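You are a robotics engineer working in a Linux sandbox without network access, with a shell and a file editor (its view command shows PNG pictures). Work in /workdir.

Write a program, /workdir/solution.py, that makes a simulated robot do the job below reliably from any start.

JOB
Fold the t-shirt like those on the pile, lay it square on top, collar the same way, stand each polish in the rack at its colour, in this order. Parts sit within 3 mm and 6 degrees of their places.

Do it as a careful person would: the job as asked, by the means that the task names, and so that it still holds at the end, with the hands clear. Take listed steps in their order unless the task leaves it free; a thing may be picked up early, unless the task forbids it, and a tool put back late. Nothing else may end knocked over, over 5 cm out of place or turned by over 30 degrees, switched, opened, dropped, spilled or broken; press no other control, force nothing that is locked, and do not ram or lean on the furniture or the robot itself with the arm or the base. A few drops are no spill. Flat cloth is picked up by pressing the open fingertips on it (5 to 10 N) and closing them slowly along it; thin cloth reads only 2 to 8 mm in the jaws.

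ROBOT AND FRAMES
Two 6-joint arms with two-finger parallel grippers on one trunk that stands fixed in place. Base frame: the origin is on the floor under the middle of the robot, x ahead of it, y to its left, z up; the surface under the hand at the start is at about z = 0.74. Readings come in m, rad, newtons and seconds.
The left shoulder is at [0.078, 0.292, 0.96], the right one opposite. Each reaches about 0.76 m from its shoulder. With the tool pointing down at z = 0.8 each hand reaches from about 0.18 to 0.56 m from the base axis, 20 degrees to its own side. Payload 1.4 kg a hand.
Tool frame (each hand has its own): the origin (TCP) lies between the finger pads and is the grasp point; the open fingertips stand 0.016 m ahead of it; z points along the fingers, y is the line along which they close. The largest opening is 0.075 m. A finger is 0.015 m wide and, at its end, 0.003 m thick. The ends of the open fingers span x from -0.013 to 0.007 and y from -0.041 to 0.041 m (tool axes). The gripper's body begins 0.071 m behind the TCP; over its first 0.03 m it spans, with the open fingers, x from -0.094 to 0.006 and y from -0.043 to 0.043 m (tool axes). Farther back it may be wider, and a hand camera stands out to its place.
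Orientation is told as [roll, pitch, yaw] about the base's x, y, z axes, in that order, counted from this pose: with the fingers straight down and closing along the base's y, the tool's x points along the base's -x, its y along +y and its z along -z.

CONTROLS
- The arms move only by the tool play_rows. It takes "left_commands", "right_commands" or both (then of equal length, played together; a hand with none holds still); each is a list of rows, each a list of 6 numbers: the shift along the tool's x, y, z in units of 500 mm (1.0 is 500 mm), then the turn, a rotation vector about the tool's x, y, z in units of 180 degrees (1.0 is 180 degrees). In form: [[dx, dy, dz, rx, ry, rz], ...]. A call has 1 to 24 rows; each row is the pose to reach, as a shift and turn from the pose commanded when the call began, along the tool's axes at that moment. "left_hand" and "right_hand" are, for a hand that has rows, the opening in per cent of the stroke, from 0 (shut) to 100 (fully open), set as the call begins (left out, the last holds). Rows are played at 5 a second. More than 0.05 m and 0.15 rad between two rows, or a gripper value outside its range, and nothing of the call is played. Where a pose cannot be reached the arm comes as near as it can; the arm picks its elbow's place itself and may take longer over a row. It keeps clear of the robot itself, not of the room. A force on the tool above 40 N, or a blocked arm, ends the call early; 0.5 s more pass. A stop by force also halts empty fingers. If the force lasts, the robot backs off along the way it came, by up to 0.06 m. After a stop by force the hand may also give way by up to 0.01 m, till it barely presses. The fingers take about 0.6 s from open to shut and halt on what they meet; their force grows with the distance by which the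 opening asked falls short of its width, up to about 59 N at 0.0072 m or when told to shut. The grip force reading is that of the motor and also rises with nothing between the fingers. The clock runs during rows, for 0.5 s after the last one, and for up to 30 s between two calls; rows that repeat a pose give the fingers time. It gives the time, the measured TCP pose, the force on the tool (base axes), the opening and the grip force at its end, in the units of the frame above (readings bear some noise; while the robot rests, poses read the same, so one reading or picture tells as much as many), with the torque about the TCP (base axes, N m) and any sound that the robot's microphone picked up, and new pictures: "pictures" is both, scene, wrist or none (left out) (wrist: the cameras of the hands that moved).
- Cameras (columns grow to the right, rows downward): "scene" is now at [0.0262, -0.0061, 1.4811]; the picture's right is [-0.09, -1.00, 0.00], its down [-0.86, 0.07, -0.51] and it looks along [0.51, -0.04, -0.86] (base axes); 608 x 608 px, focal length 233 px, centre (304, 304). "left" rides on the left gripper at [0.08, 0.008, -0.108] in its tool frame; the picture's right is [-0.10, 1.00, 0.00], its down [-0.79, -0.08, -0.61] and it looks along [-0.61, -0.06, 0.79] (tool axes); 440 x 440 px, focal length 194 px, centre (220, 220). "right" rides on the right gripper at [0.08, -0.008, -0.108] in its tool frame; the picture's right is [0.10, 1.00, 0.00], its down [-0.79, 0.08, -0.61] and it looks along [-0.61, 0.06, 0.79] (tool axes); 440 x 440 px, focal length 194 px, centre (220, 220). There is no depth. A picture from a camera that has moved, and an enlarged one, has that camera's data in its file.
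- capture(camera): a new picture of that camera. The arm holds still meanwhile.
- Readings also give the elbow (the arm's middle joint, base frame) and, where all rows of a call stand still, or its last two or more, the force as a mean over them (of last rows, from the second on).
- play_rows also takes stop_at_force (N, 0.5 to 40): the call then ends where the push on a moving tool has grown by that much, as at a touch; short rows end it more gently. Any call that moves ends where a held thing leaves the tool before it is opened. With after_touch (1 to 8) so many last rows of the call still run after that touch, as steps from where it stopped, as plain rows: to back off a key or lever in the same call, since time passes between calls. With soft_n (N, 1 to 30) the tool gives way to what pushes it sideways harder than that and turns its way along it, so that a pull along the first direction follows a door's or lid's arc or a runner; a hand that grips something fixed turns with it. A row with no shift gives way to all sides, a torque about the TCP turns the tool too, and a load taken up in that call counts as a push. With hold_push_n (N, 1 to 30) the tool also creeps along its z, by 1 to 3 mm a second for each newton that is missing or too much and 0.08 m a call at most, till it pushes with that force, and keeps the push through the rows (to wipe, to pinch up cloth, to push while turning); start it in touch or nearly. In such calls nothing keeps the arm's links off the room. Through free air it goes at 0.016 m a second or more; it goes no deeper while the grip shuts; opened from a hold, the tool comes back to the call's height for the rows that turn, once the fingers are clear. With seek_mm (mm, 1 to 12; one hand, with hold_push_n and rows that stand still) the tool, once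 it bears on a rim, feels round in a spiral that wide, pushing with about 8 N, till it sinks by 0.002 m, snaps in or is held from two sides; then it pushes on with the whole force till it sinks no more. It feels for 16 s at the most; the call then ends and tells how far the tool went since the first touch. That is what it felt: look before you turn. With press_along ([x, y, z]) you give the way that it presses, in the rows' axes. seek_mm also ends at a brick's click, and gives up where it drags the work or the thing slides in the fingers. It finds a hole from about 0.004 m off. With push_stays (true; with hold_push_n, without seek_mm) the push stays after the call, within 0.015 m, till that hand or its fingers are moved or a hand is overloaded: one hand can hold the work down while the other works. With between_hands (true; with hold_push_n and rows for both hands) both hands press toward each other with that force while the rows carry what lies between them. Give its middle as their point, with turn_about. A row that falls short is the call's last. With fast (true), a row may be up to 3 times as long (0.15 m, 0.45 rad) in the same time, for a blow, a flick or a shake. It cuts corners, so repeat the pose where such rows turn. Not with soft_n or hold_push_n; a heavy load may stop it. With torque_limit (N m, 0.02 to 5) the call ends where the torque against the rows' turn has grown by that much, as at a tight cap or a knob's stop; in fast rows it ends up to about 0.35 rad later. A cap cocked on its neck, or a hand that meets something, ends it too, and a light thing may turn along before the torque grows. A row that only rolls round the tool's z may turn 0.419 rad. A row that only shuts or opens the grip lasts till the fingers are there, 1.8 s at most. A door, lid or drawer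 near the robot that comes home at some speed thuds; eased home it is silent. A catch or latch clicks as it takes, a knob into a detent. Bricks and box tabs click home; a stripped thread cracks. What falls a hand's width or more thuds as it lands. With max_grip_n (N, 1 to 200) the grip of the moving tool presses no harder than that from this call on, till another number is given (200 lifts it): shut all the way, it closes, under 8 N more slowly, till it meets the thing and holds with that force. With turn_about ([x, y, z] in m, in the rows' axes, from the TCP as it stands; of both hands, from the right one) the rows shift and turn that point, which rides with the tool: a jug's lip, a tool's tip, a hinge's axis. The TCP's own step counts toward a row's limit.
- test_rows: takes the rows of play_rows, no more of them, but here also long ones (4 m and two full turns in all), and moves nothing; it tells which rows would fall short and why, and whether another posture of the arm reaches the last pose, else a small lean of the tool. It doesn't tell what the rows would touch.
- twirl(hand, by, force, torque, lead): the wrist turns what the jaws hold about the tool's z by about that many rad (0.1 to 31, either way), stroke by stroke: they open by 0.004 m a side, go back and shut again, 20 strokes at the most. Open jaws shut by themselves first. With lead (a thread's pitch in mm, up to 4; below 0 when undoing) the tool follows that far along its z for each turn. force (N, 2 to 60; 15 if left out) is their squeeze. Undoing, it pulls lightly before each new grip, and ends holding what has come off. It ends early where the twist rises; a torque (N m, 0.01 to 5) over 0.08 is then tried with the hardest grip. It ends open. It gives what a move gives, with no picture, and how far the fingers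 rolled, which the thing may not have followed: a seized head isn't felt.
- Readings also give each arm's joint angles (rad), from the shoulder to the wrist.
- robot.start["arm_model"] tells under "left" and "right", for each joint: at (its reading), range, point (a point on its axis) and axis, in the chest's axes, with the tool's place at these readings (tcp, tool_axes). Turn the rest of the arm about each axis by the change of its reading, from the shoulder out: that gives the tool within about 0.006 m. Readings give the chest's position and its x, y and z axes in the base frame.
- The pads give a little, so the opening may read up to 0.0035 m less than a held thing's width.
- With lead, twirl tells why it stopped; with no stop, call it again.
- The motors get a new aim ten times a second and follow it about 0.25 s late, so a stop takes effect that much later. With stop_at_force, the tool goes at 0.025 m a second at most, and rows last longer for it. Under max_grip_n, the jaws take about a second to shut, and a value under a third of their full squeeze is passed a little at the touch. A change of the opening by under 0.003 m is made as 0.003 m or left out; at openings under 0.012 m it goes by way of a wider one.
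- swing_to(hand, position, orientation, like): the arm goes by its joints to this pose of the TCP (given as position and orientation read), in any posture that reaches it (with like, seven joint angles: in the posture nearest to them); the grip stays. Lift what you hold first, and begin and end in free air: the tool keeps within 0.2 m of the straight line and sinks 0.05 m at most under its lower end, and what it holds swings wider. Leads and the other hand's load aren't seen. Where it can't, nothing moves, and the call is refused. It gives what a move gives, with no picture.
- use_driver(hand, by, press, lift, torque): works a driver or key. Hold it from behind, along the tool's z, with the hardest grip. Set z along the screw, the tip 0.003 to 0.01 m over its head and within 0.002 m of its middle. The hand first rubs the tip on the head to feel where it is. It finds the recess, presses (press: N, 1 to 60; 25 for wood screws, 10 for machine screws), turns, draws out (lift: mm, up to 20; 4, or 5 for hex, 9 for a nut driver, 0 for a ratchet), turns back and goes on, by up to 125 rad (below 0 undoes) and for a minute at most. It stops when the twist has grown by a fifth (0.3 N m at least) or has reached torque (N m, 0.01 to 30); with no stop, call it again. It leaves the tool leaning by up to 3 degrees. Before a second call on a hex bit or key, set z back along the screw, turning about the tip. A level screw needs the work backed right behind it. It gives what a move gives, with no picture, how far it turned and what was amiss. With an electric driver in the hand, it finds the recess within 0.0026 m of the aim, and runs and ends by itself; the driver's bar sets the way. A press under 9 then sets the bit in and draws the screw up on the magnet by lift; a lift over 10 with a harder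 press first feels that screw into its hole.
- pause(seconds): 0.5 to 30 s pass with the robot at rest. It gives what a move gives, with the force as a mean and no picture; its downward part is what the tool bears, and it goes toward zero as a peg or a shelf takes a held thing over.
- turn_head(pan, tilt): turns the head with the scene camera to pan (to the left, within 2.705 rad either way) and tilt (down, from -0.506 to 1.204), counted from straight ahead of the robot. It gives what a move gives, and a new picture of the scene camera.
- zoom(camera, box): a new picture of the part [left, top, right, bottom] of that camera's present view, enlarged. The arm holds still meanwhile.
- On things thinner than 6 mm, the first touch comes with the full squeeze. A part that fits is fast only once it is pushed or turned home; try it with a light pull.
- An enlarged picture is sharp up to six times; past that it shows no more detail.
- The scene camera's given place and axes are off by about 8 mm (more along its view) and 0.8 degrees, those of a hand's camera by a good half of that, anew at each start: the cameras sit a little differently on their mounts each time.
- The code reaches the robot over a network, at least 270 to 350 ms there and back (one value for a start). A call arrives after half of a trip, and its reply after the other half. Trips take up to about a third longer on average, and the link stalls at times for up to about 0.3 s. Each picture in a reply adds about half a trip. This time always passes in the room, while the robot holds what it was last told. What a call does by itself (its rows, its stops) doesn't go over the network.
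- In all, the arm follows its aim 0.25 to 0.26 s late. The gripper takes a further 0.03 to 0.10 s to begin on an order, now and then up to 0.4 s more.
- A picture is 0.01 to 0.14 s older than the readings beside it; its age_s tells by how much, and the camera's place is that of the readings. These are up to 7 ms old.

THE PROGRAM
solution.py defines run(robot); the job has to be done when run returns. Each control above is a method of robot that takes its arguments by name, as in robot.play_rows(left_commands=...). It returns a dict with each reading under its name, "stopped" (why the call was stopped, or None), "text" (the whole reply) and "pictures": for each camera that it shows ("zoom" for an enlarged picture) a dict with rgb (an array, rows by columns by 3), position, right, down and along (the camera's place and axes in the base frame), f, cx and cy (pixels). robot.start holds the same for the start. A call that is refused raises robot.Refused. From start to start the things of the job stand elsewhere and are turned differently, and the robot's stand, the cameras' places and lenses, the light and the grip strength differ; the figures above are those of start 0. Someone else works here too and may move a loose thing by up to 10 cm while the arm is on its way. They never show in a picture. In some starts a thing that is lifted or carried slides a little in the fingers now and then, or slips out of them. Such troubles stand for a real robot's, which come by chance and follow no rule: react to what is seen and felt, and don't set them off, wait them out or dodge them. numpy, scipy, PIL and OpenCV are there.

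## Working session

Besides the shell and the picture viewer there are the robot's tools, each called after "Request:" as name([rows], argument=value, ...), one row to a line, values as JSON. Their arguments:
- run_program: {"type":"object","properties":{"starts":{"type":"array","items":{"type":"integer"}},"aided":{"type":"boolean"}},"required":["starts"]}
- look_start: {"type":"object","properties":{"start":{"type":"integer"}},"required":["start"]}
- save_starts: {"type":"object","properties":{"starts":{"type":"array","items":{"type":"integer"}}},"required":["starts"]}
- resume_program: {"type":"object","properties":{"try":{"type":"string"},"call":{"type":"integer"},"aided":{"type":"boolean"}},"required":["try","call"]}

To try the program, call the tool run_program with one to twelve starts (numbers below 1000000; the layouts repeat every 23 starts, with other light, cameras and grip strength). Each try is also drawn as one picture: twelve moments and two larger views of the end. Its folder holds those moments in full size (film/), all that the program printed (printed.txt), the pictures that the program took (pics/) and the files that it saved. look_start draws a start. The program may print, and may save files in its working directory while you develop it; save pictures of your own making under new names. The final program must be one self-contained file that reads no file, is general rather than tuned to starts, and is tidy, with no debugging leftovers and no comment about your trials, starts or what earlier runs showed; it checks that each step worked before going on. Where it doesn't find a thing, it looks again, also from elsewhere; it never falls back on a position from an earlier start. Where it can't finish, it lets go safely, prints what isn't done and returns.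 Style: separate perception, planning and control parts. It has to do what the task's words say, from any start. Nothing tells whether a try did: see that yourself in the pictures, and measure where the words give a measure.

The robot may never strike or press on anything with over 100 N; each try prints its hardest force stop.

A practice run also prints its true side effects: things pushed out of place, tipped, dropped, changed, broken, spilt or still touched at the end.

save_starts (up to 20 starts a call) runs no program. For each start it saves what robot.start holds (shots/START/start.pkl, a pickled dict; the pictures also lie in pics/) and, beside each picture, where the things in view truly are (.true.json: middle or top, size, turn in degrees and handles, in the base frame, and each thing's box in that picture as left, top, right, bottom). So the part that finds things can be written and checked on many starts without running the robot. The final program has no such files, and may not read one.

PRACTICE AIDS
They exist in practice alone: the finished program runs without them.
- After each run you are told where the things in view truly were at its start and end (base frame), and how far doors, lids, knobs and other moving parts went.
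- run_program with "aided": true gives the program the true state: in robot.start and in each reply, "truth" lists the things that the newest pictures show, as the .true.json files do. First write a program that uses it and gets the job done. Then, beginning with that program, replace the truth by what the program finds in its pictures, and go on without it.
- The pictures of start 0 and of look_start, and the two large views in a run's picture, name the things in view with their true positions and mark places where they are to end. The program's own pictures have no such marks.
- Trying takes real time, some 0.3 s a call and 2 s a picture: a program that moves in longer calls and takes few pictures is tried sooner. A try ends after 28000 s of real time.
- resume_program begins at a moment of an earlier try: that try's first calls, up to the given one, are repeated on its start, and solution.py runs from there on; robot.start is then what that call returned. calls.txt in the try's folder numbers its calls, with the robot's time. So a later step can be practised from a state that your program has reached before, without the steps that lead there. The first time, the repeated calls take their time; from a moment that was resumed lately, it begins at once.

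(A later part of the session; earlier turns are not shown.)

View /workdir/m.png

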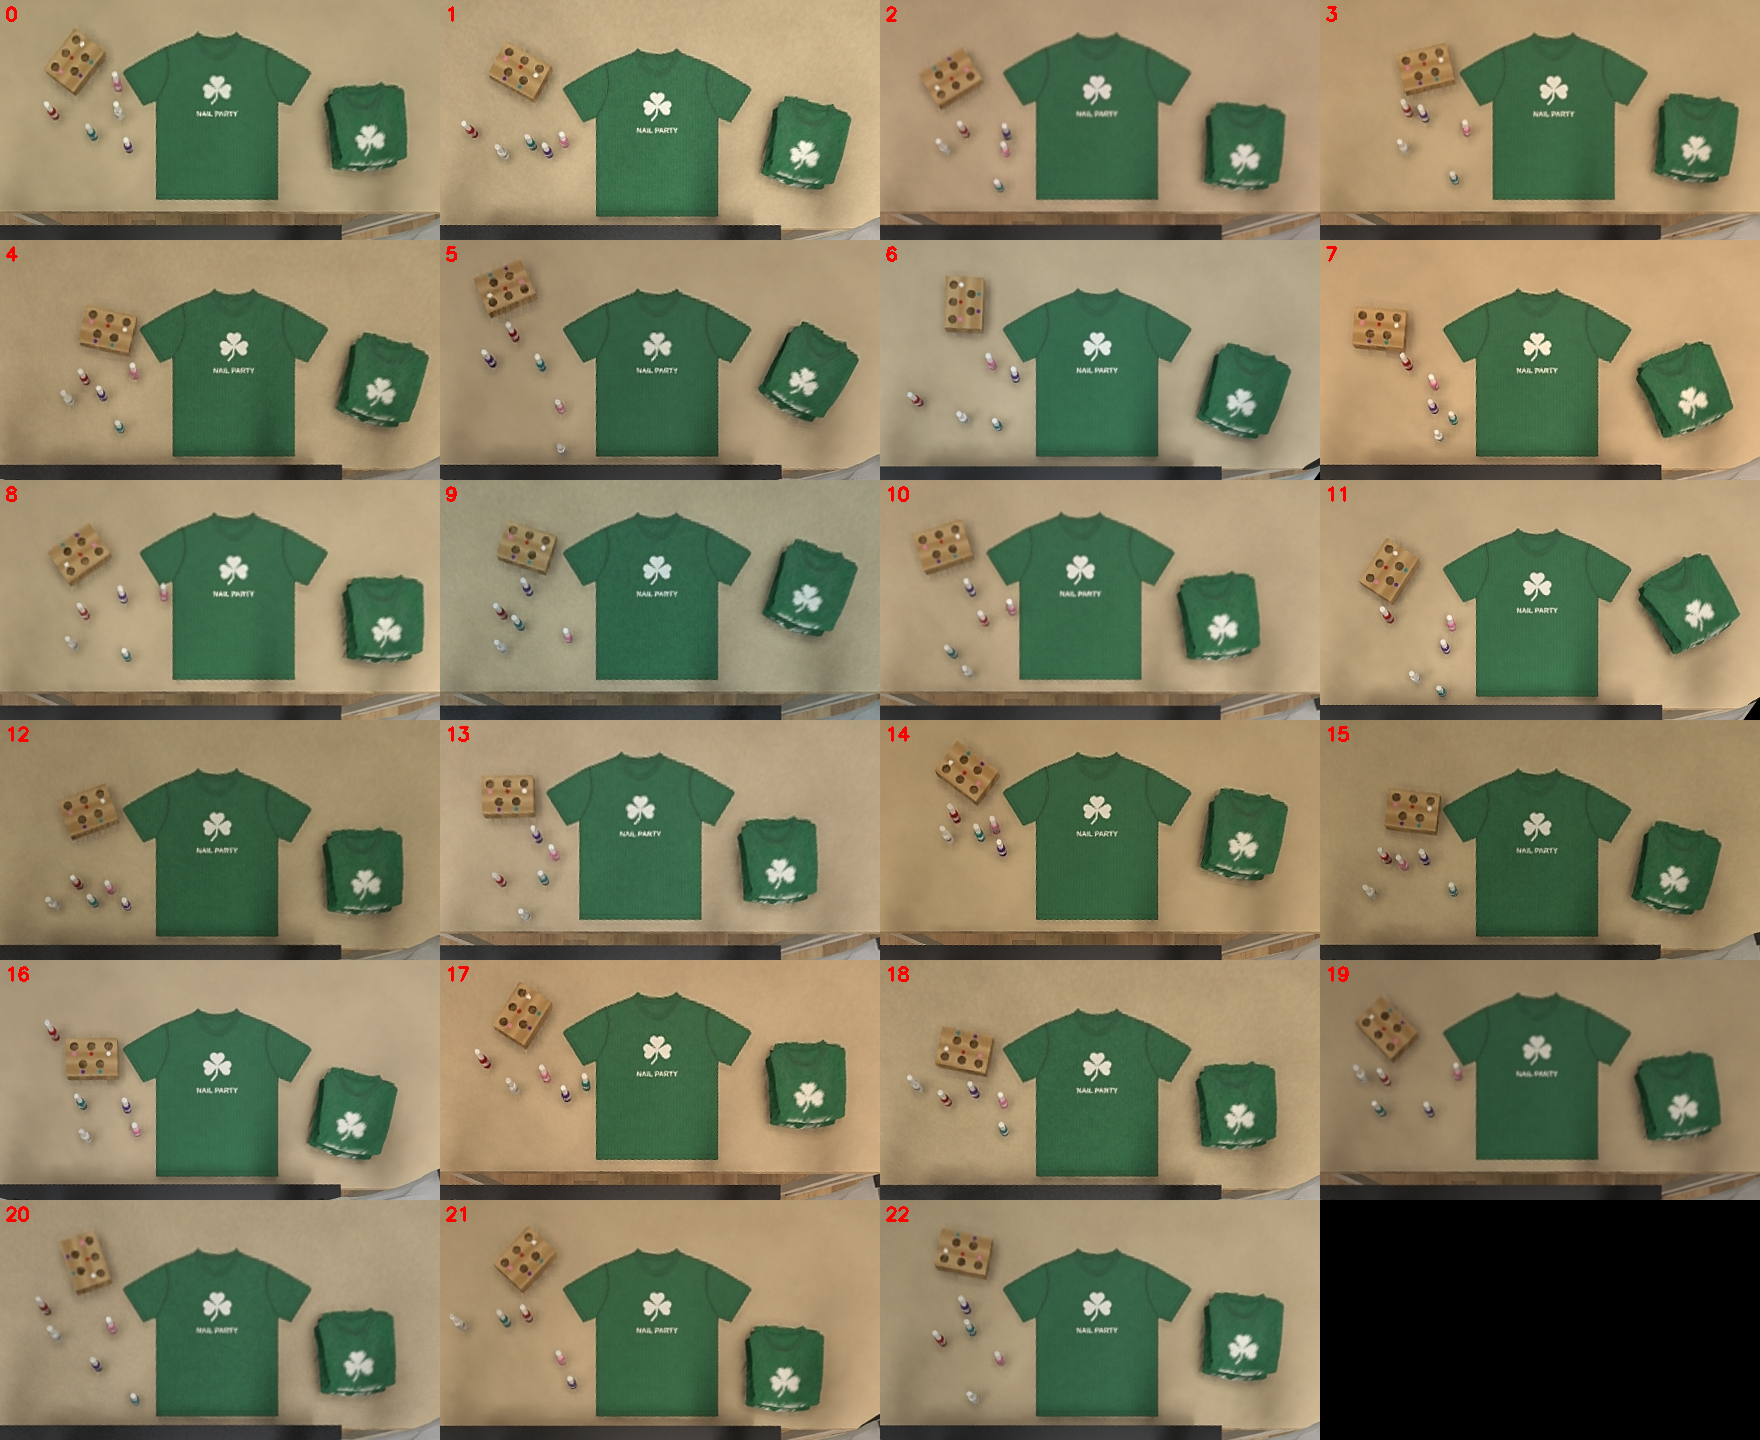

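```bash
cd /workdir; cat runs/019_start93/printed.txt; python3 -c "
import cv2,numpy as np
ims=[]
for s in (93,0,23,46):
    ims.append(np.hstack([cv2.imread(f'runs/019_start{s}/{n}.png') for n in ('b_staged','c_laid','d_end')]))
cv2.imwrite('m.png',cv2.resize(np.vstack(ims),None,fx=0.75,fy=0.75,interpolation=cv2.INTER_AREA))"; cat runs/019_start93/log.txt | cut -c1-170 | head -90
```

```text
V 10
   6.0 clear l p [0.3576 0.4983 0.9309] err [-2.4 -1.7  0.9] rot [-0.1  0.4 -0.2] F [-2.6, -1.8, 0.0] gap 0.0749 0.1 
   6.0 clear r p [ 0.1605 -0.6399  0.9288] err [ 0.5  0.1 -1.2] rot [-0.   0.1  0.1] F [-0.4, 4.6, -2.1] gap 0.0749 0.0 
   truth {'centre': [0.474, -0.14, 0.742], 'top_z': 0.747, 'own_corners': [[0.214, 0.042, 0.742], [0.214, -0.322, 0.743], [0.601, -0.415, 0.743], [0.601, 0.134, 0.743]], 
off [-0.0006  0.0062]
   truth {'centre': [0.474, -0.14, 0.742], 'top_z': 0.747, 'own_corners': [[0.214, 0.042, 0.742], [0.214, -0.322, 0.743], [0.601, -0.415, 0.743], [0.601, 0.134, 0.743]], 
PILE [([0.423, -0.569, 0.75], -15.0), ([0.425, -0.569, 0.771], -12.0)]
{ (1, (0.04, 0.04), 0.24, 0.26, -12, 65, 65, 0.018, 0.03, 0, 25, 0.2)
  12.9 above l p [0.4556 0.0024 0.7436] err [1.6 0.4 3.6] rot [-0.3 -0.3  0.3] F [-6.3, 5.6, 1.3] gap 0.0502 0.2 
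  12.9 above r p [ 0.4563 -0.2822  0.7434] err [ 2.3 -0.2  3.4] rot [-0.2 -0.3 -0.4] F [-2.6, -0.2, 3.6] gap 0.0502 0.1 
  15.0 press l p [0.4563 0.0033 0.7415] err [2.3 1.3 1.5] rot [-0.3 -0.2  0.3] F [6.5, -5.1, 3.6] gap 0.0502 0.0 
  17.3 pinch l p [0.4565 0.0029 0.7399] err [ 2.5  0.9 -0.1] rot [-0.2 -0.3  0.2] F [-4.0, 2.7, 6.9] gap 0.003 56.0 
  19.3 press r p [ 0.4564 -0.2829  0.7421] err [ 2.4 -0.9  2.1] rot [-0.2 -0.2 -0.4] F [-2.2, -0.3, 6.7] gap 0.0498 0.2 
  25.2 pinch r p [ 0.4609 -0.2835  0.7417] err [ 6.9 -1.5  1.7] rot [-0.2 -1.  -0.2] F [-0.5, 0.0, 8.5] gap 0.004 13.5 
  26.7 up l p [0.4538 0.0032 0.7829] err [ -0.2   4.  -27. ] rot [0.3 0.3 0.1] F [-4.0, 3.7, -1.8] gap 0.003 56.1 
  26.7 up r p [ 0.4536 -0.2779  0.7889] err [ -0.4  -3.1 -20.7] rot [-0.3  0.3  0.2] F [3.8, 0.0, -1.4] gap 0.0036 11.6 
  30.2 lift l p [ 0.6779 -0.0426  1.0042] err [-2.6 -4.9  4.2] rot [ 0.   1.  -0.2] F [4.5, -2.5, 1.2] gap 0.0026 55.5 
  30.2 lift r p [ 0.6204 -0.3152  0.9976] err [-0.2  4.2 -2.4] rot [0.2 1.  0.7] F [-1.8, -0.6, -1.4] gap 0.0036 11.7 
  33.3 lay l p [0.4519 0.0086 0.7572] err [ 1.3 -2.6  5.2] rot [-0.1  0.   0.1] F [2.6, -2.4, 0.0] gap 0.0026 55.2 
  33.3 lay r p [ 0.3945 -0.2664  0.7584] err [3.8 4.1 6.4] rot [ 0.5 -0.3  0.4] F [0.8, -1.1, 2.6] gap 0.0036 11.3 
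  35.6 away l p [0.4221 0.0152 0.8875] err [-0.9 -1.9  2.5] rot [-0.   0.5 -0.1] F [-0.6, 1.7, -2.2] gap 0.0257 0.1 
  35.6 away r p [ 0.3628 -0.2635  0.8864] err [-0.4  1.1  1.5] rot [ 0.1  0.3 -0. ] F [0.8, -1.0, -3.0] gap 0.0257 0.2 
  40.5 clear l p [0.3601 0.497  0.9345] err [ 0.1 -3.   4.5] rot [-0.3  0.4 -0.3] F [-5.6, -3.8, -3.0] gap 0.0257 0.1 
  40.5 clear r p [ 0.1615 -0.638   0.9339] err [1.5 2.  3.9] rot [-0.2  0.4  0.1] F [-1.6, 5.4, -2.4] gap 0.0257 0.0 
   truth {'centre': [0.513, -0.145, 0.747], 'top_z': 0.772, 'own_corners': [[0.654, 0.003, 0.747], [0.588, -0.333, 0.742], [0.482, -0.345, 0.741], [0.574, 0.056, 0.741]],
PILE [([0.423, -0.569, 0.75], -15.0), ([0.425, -0.569, 0.771], -12.0)]
PLAN [(1, -36, 0.057), (2, -15, 0.121)] -> (array([ 0.4535, -0.5197]), np.float64(-48.0)) tool (0, 180, 0)
  43.9 above r p [ 0.3348 -0.6966  0.7611] err [2.5 0.4 9.1] rot [-0.3 -0.1  0. ] F [0.8, -0.8, 1.1] gap 0.0749 0.1 
  46.8 push r p [ 0.3247 -0.5519  0.7574] err [-0.9 -3.2  5.4] rot [-1.   0.5  0.1] F [-0.7, 0.5, 1.8] gap 0.0749 0.1 
  48.5 off r p [ 0.299  -0.5705  0.8617] err [-0.6  1.6 -0.3] rot [-0.1  1.2  0.1] F [-0.4, 0.0, -3.2] gap 0.0749 0.1 
   truth {'centre': [0.513, -0.145, 0.747], 'top_z': 0.772, 'own_corners': [[0.654, 0.003, 0.747], [0.588, -0.333, 0.742], [0.482, -0.345, 0.741], [0.574, 0.056, 0.741]],
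PILE [([0.45, -0.526, 0.75], -43.0), ([0.454, -0.526, 0.771], -43.0)]
PLAN [(2, -12, 0.121)] -> (array([ 0.3824, -0.4219]), np.float64(-60.0)) tool (-32, 180, 0)
  53.2 above r p [ 0.5636 -0.6564  0.7601] err [1.9 0.8 8.1] rot [-0.2 -0.4 -0.1] F [-14.2, 8.8, 1.8] gap 0.0749 0.0 
  56.1 push r p [ 0.4592 -0.5631  0.7678] err [ 14.5 -10.2  15.8] rot [-2.4 -3.  -0.5] F [3.7, -2.2, 1.5] gap 0.0749 0.1 
  57.8 off r p [ 0.4633 -0.5797  0.8622] err [1.  3.5 0.2] rot [ 0.1  0.3 -0.1] F [-1.3, 1.2, -3.2] gap 0.0749 0.0 
   truth {'centre': [0.513, -0.145, 0.747], 'top_z': 0.772, 'own_corners': [[0.654, 0.003, 0.747], [0.588, -0.333, 0.742], [0.481, -0.346, 0.741], [0.574, 0.056, 0.741]],
PILE [([0.428, -0.487, 0.75], -52.0), ([0.415, -0.436, 0.771], -63.0)]
  61.0 clear r p [ 0.1611 -0.6374  0.931 ] err [1.1 2.6 1. ] rot [ 0.4  0.2 -0.3] F [0.9, -5.1, 0.1] gap 0.0749 0.0 
   truth {'centre': [0.513, -0.145, 0.747], 'top_z': 0.772, 'own_corners': [[0.654, 0.003, 0.747], [0.588, -0.333, 0.742], [0.481, -0.346, 0.741], [0.574, 0.056, 0.741]],
  67.3 above l p [ 0.4583 -0.0301  0.7765] err [-2.3 -1.8  6.5] rot [0.2 0.4 0.3] F [-5.7, 5.5, 0.9] gap 0.0647 0.1 
  67.3 above r p [ 0.635  -0.0614  0.7741] err [-0.7  4.   4.1] rot [0.1 0.  0.1] F [-16.2, -7.1, 0.4] gap 0.0647 0.0 
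  68.4 above l p [ 0.4606 -0.0318  0.7543] err [-0.  -3.6  9.3] rot [-0.1 -0.   0.4] F [-1.1, 1.1, 1.6] gap 0.0647 0.1 
  68.4 above r p [ 0.6381 -0.0619  0.7557] err [ 2.4  3.6 10.7] rot [ 0.4 -0.5 -0. ] F [8.1, 4.1, -0.7] gap 0.0647 0.1 
  70.5 press r p [ 0.6408 -0.061   0.7505] err [5.1 4.4 5.5] rot [ 1.  -2.4 -0.1] F [11.2, 6.3, 1.7] gap 0.0647 0.1 
  76.4 pinch r p [ 0.65   -0.0536  0.7481] err [14.3 11.8  3.1] rot [ 3.4 -7.6 -0.1] F [1.8, 1.5, 8.0] gap 0.0069 11.3 
  78.6 press l p [ 0.4592 -0.0334  0.7437] err [-1.4 -5.2 -1.3] rot [-0.9 -0.9  0.2] F [1.2, -0.6, 2.4] gap 0.0647 0.0 
  84.5 pinch l p [ 0.4663 -0.0436  0.74  ] err [  5.7 -15.4  -5. ] rot [-3.6 -5.5  0.6] F [-1.5, 1.4, 9.1] gap 0.0063 18.1 
  86.0 up l p [ 0.4451 -0.0256  0.7532] err [-19.6   3.5 -46.7] rot [ 0.5 -0.1  0.2] F [2.0, -1.8, -3.5] gap 0.0063 18.6 
  86.0 up r p [ 0.6251 -0.0588  0.7517] err [-13.3  -2.3 -48.8] rot [ 0.7 -1.5 -0.1] F [8.4, 3.3, -2.5] gap 0.0069 10.3 
  91.5 lift l p [ 0.4092 -0.2856  1.1802] err [ 0.8  1.1 -0.8] rot [1.1 0.8 0.4] F [-0.5, 0.6, 0.0] gap 0.0059 16.8 
  91.5 lift r p [ 0.494  -0.4455  1.1777] err [-5.9 -0.2 -3.3] rot [0.  0.5 0.4] F [3.8, -1.6, 3.7] gap 0.0066 9.1 
   truth {'centre': [0.443, -0.343, 1.075], 'top_z': 1.209, 'own_corners': [[0.515, -0.456, 1.124], [0.49, -0.402, 0.912], [0.444, -0.308, 0.851], [0.492, -0.353, 1.039]]
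  96.9 lay l p [ 0.4154 -0.2844  0.809 ] err [-1.6 -2.6 11. ] rot [ 0.1 -0.1  0. ] F [-1.6, 2.2, 2.0] gap 0.0059 16.5 
  96.9 lay r p [ 0.5017 -0.4409  0.8022] err [-6.8 -0.6  4.2] rot [ 0.  -0.2 -0. ] F [3.3, -1.4, 1.4] gap 0.0066 9.1 
  98.9 away l p [ 0.4106 -0.2271  0.9028] err [-0.  -3.7  6.6] rot [-0.  -0.3  0.3] F [7.2, -7.7, -0.5] gap 0.03 0.1 
  98.9 away r p [ 0.5073 -0.4208  0.9236] err [-6.1 -1.8 -0.9] rot [0.2 0.  0.1] F [13.1, -1.4, 2.8] gap 0.0294 0.1 
 104.2 clear l p [0.3619 0.4981 0.9352] err [ 1.9 -1.9  5.2] rot [-0.1 -0.3  0.1] F [3.2, 1.2, 1.3] gap 0.03 0.2 
 107.5 clear r p [ 0.1533 -0.6411  0.9283] err [-6.7 -1.1 -1.7] rot [0.2 0.2 0. ] F [3.2, -10.2, 1.4] gap 0.0294 0.1 
   truth {'centre': [0.374, -0.394, 0.79], 'top_z': 0.823, 'own_corners': [[0.466, -0.484, 0.783], [0.392, -0.485, 0.783], [0.393, -0.369, 0.783], [0.36, -0.444, 0.791]],
   truth {'centre': [0.374, -0.394, 0.79], 'top_z': 0.823, 'own_corners': [[0.466, -0.484, 0.783], [0.392, -0.485, 0.783], [0.393, -0.369, 0.783], [0.36, -0.444, 0.791]],
   truth {'centre': [0.374, -0.394, 0.79], 'top_z': 0.823, 'own_corners': [[0.466, -0.484, 0.783], [0.392, -0.485, 0.783], [0.393, -0.369, 0.783], [0.36, -0.444, 0.791]],
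PILE [([0.428, -0.487, 0.75], -52.0), ([0.415, -0.436, 0.771], -63.0)]
PLAN [(0, 12, 0.121), (3, 36, 0.057)] -> (array([ 0.4535, -0.5197]), np.float64(-48.0)) tool (28, 0, -7)
 113.4 above r p [ 0.285  -0.2839  0.7589] err [-4.9  0.9  1.9] rot [ 0.4 -0.6  0. ] F [-0.9, -0.4, 1.9] gap 0.0749 0.0 
 116.3 push r p [ 0.3405 -0.4161  0.7577] err [-14.   11.    0.7] rot [2.  1.1 1.4] F [-4.6, 4.7, 6.8] gap 0.0749 0.0 
 117.9 off r p [ 0.3226 -0.4008  0.8649] err [-8.5  0.3 -2.1] rot [0.2 0.3 0.2] F [-2.0, -1.3, -3.6] gap 0.0749 0.1 
   truth {'centre': [0.421, -0.461, 0.791], 'top_z': 0.821, 'own_corners': [[0.53, -0.528, 0.783], [0.459, -0.545, 0.783], [0.434, -0.432, 0.783], [0.419, -0.513, 0.791]]
PILE [([0.434, -0.493, 0.75], -51.0), ([0.468, -0.49, 0.771], -50.0)]
PLAN [(3, 34, 0.057)] -> (array([ 0.4242, -0.5685]), np.float64(-13.799999999999997)) tool (5, 180, 0)
 122.4 above r p [ 0.5132 -0.3781  0.7567] err [-4.8 -2.7  4.7] rot [-0.1 -0.9 -0.1] F [-0.5, -0.1, 1.8] gap 0.0749 0.0 
 125.1 push r p [ 0.386  -0.4365  0.7495] err [-3.4  5.6 -2.5] rot [ 1.3 -0.4  0.2] F [2.5, 1.3, -0.4] gap 0.0749 0.0 
 126.9 off r p [ 0.3884 -0.4064  0.8571] err [-9.4  1.7 -4.9] rot [ 1.2  0.3 -0. ] F [-5.5, 0.2, -1.4] gap 0.0749 0.0 
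   truth {'centre': [0.355, -0.553, 0.79], 'top_z': 0.82, 'own_corners': [[0.483, -0.556, 0.783], [0.429, -0.606, 0.783], [0.351, -0.522, 0.782], [0.379, -0.599, 0.791]],
PILE [([0.396, -0.553, 0.75], -20.0), ([0.413, -0.553, 0.771], -20.0)]
 132.1 clear r p [ 0.1524 -0.6398  0.9302] err [-7.6  0.2  0.2] rot [-0.1  0.2  0.5] F [-0.2, 4.1, -1.2] gap 0.0749 0.0 
   truth {'centre': [0.355, -0.553, 0.79], 'top_z': 0.82, 'own_corners': [[0.483, -0.556, 0.783], [0.429, -0.606, 0.783], [0.351, -0.522, 0.782], [0.379, -0.599, 0.791]],
   truth {'centre': [0.355, -0.553, 0.79], 'top_z': 0.82, 'own_corners': [[0.483, -0.556, 0.783], [0.429, -0.606, 0.783], [0.351, -0.522, 0.782], [0.379, -0.599, 0.791]],[ WARN:0@0.064] global loadsave.cpp:275 findDecoder imread_('runs/019_start23/b_staged.png'): can't open/read file: check file path/integrity
[ WARN:0@0.073] global loadsave.cpp:275 findDecoder imread_('runs/019_start23/d_end.png'): can't open/read file: check file path/integrity
Traceback (most recent call last):
  File "<string>", line 5, in <module>
    ims.append(np.hstack([cv2.imread(f'runs/019_start{s}/{n}.png') for n in ('b_staged','c_laid','d_end')]))
               ~~~~~~~~~^^^^^^^^^^^^^^^^^^^^^^^^^^^^^^^^^^^^^^^^^^^^^^^^^^^^^^^^^^^^^^^^^^^^^^^^^^^^^^^^^^^
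ValueError: all the input arrays must have same number of dimensions, but the array at index 0 has 1 dimension(s) and the array at index 1 has 3 dimension(s)
```

View /workdir/m.png

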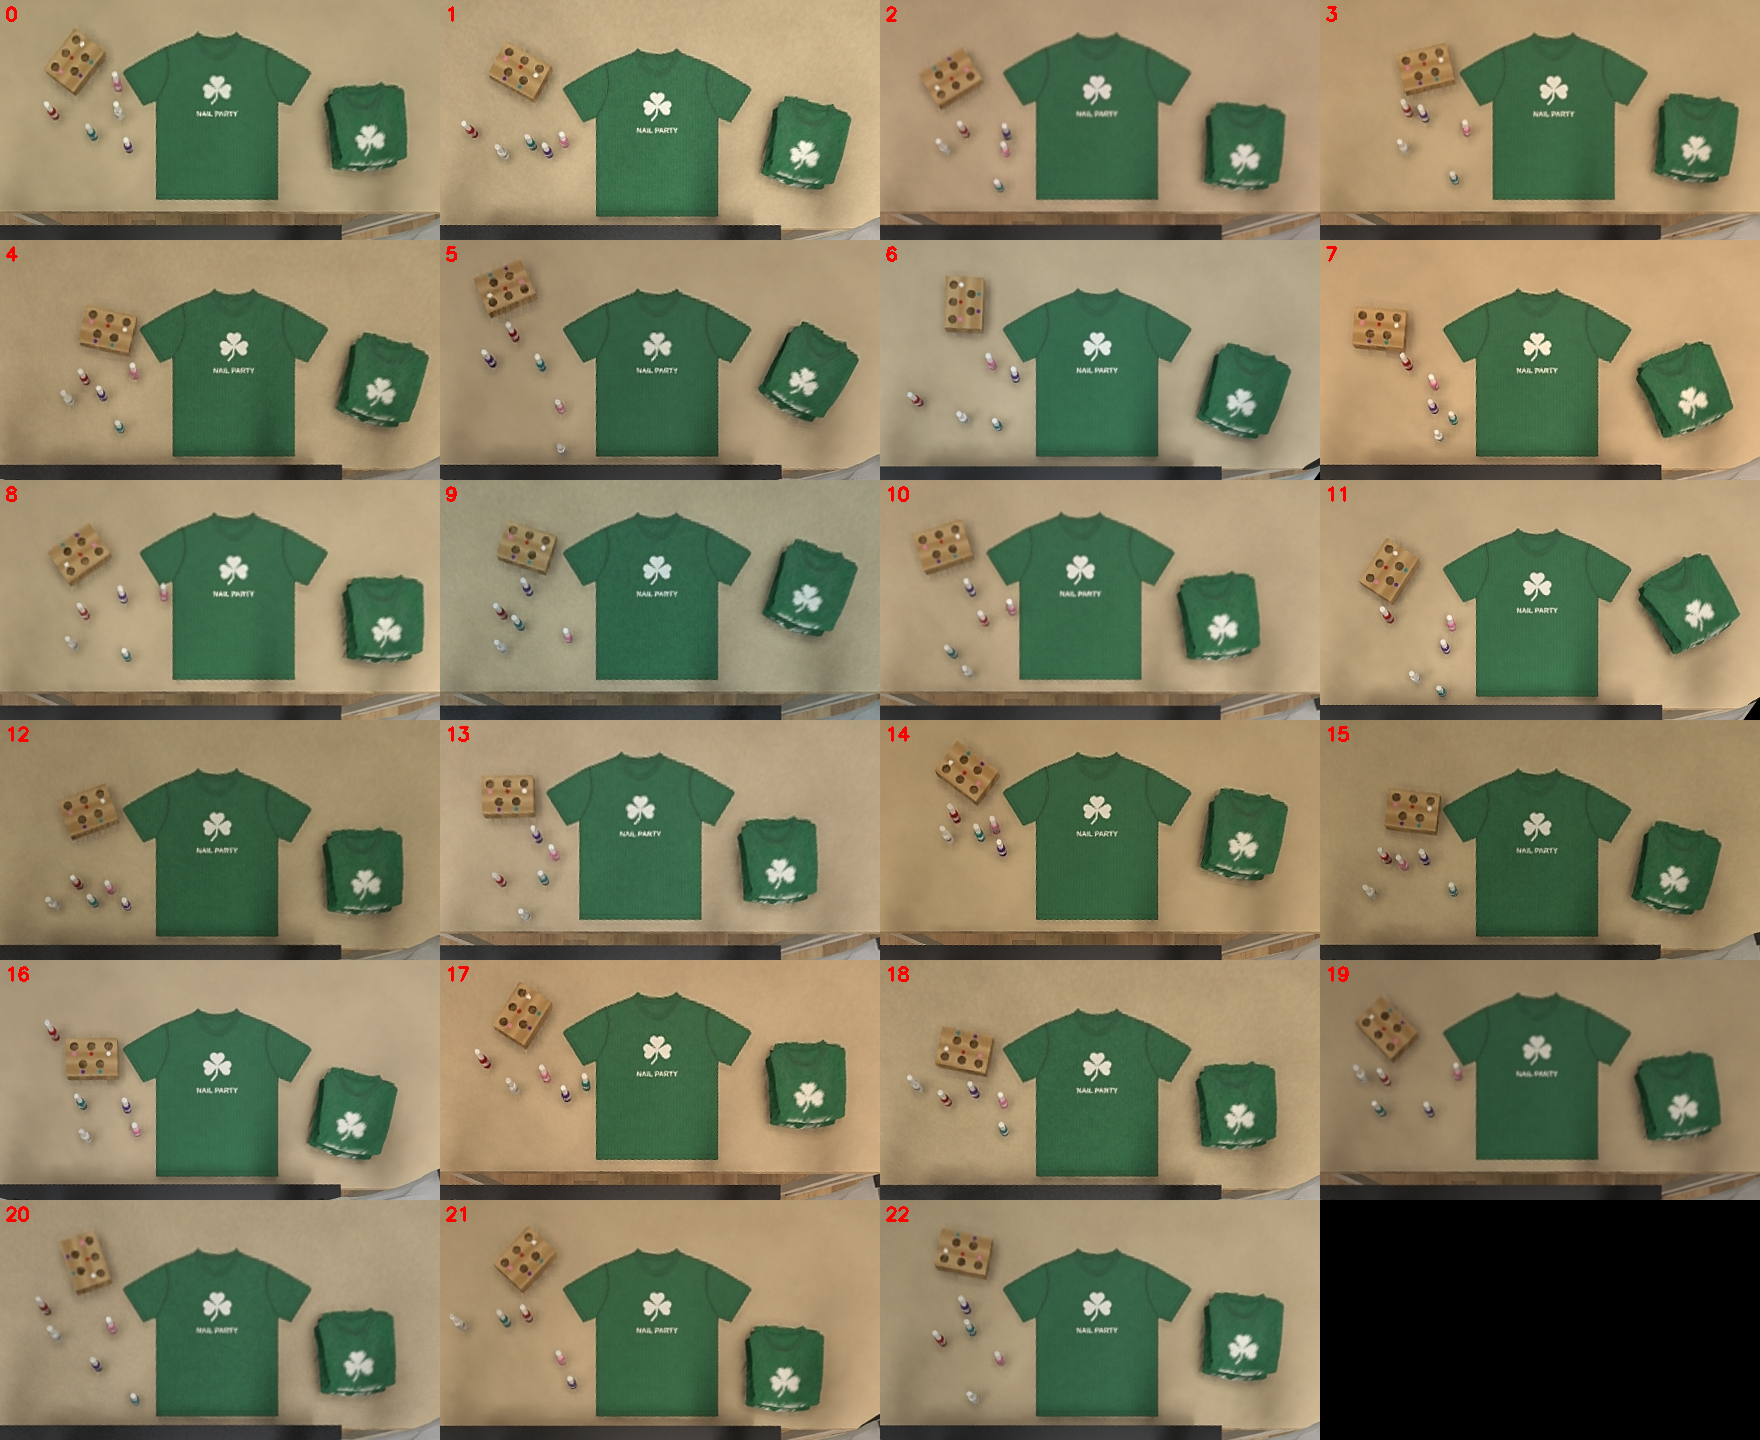

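View /workdir/runs/019_start93/film.png

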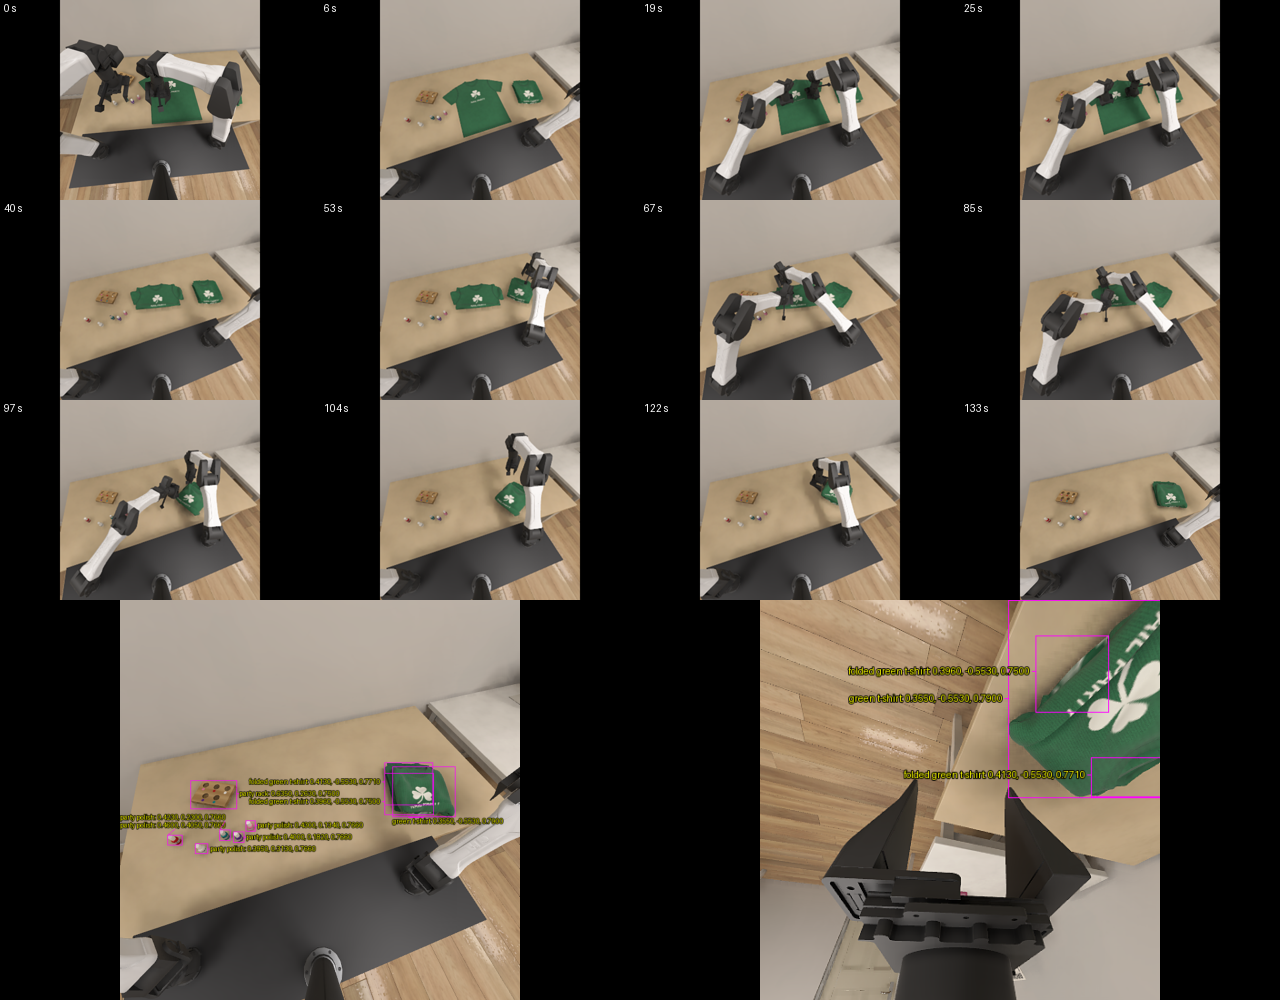

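```bash
cd /workdir; python3 -c "
import cv2,numpy as np,glob
ims=[]
for f in sorted(glob.glob('runs/019_start*/c_laid.png')):
    im=cv2.imread(f)[80:440,100:600].copy(); cv2.putText(im,f[5:18],(5,20),0,0.6,(0,0,255),2); ims.append(im)
while len(ims)%3: ims.append(ims[0]*0)
cv2.imwrite('m.png',np.vstack([np.hstack(ims[i:i+3]) for i in range(0,len(ims),3)]))"; grep -h '^{' runs/019_start*/log.txt; for r in 009 010 011 012 013 014 015 016 017 018 019 020; do n=$(ls -d runs/${r}_* | wc -l); f=$(ls -d runs/${r}_* | head -1); echo $r $n $(stat -c %y $f/solution.py | cut -c12-19) $(for d in runs/${r}_*; do stat -c %y $d/film.png | cut -c12-16; done | sort | tr '\n' ' ') $(tail -1 $f/calls.txt | cut -c1-40); done
```

```text
{ (1, (0.03, 0.03), 0.245, 0.27, -18, 55, 60, 0.015, 0.022, 0, 25, 0.21)
{ (0, (0.02, 0.02), 0.25, 0.29, -12, 55, 70, 0.012, 0.022, -90, 25, 0.2)
{ (0, (0.03, 0.03), 0.24, 0.28, -12, 45, 50, 0.015, 0.015, 0, 0, 0.2)
{ (1, (0.045, 0.03), 0.24, 0.25, -18, 55, 60, 0.015, 0.022, -90, 25, 0.2)
{ (0, (0.045, 0.045), 0.24, 0.24, -18, 65, 65, 0.025, 0.035, 0, 0, 0.21)
{ (0, (0.03, 0.03), 0.245, 0.255, -18, 55, 60, 0.015, 0.022, 0, 25, 0.21)
{ (1, (0.045, 0.045), 0.245, 0.27, -18, 70, 70, 0.02, 0.03, 0, 0, 0.21)
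{ (1, (0.03, 0.03), 0.245, 0.27, -18, 55, 60, 0.015, 0.022, 0, 25, 0.21)
{ (0, (0.075, 0.075), 0.245, 0.27, -18, 70, 70, 0.02, 0.015, 0, 25, 0.2)
{ (0, (0.045, 0.045), 0.245, 0.26, -18, 70, 70, 0.02, 0.022, 0, 25, 0.2)
{ (1, (0.03, 0.03), 0.235, 0.26, -12, 45, 50, 0.012, 0.03, 0, 35, 0.2)
{ (1, (0.04, 0.04), 0.24, 0.26, -12, 65, 65, 0.018, 0.03, 0, 25, 0.2)
009 4 12:08:50 00:00 00:00 00:00 00:00 14 33.0 s zoom
010 0
011 6 12:21:32 00:00 00:00 00:00 00:00 00:00 00:00 14 27.9 s zoom
012 6 12:30:12 00:00 00:00 00:00 00:00 00:00 00:00 10 22.2 s play_rows
013 6 12:33:31 00:00 00:00 00:00 00:00 00:00 00:00 21 53.5 s zoom
014 12 12:51:29 00:00 00:00 00:00 00:00 00:00 00:00 00:00 00:00 00:00 00:00 00:00 00:00 30 77.7 s zoom
015 12 13:16:32 00:00 00:00 00:00 00:00 00:00 00:00 00:00 00:00 00:00 00:00 00:00 00:00 43 105.3 s zoom
016 2 13:49:37 00:00 00:00 33 19.4 s test_rows
017 12 13:54:24 00:00 00:00 00:00 00:00 00:00 00:00 00:00 00:00 00:00 00:00 00:00 00:00 56 148.9 s zoom
018 12 14:49:18 00:00 00:00 00:00 00:00 00:00 00:00 00:00 00:00 00:00 00:00 00:00 00:00 30 64.2 s zoom
019 12 14:55:13 00:00 00:00 00:00 00:00 00:00 00:00 00:00 00:00 00:00 00:00 00:00 00:00 52 137.1 s zoom
020 12 15:15:38 00:00 00:00 00:00 00:00 00:00 00:00 00:00 00:00 00:00 00:00 00:00 00:00 44 119.2 s zoomls: cannot access 'runs/010_*': No such file or directory
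ls: cannot access 'runs/010_*': No such file or directory
stat: cannot statx '/solution.py': No such file or directory
stat: cannot statx 'runs/010_*/film.png': No such file or directory
tail: cannot open '/calls.txt' for reading: No such file or directory
```

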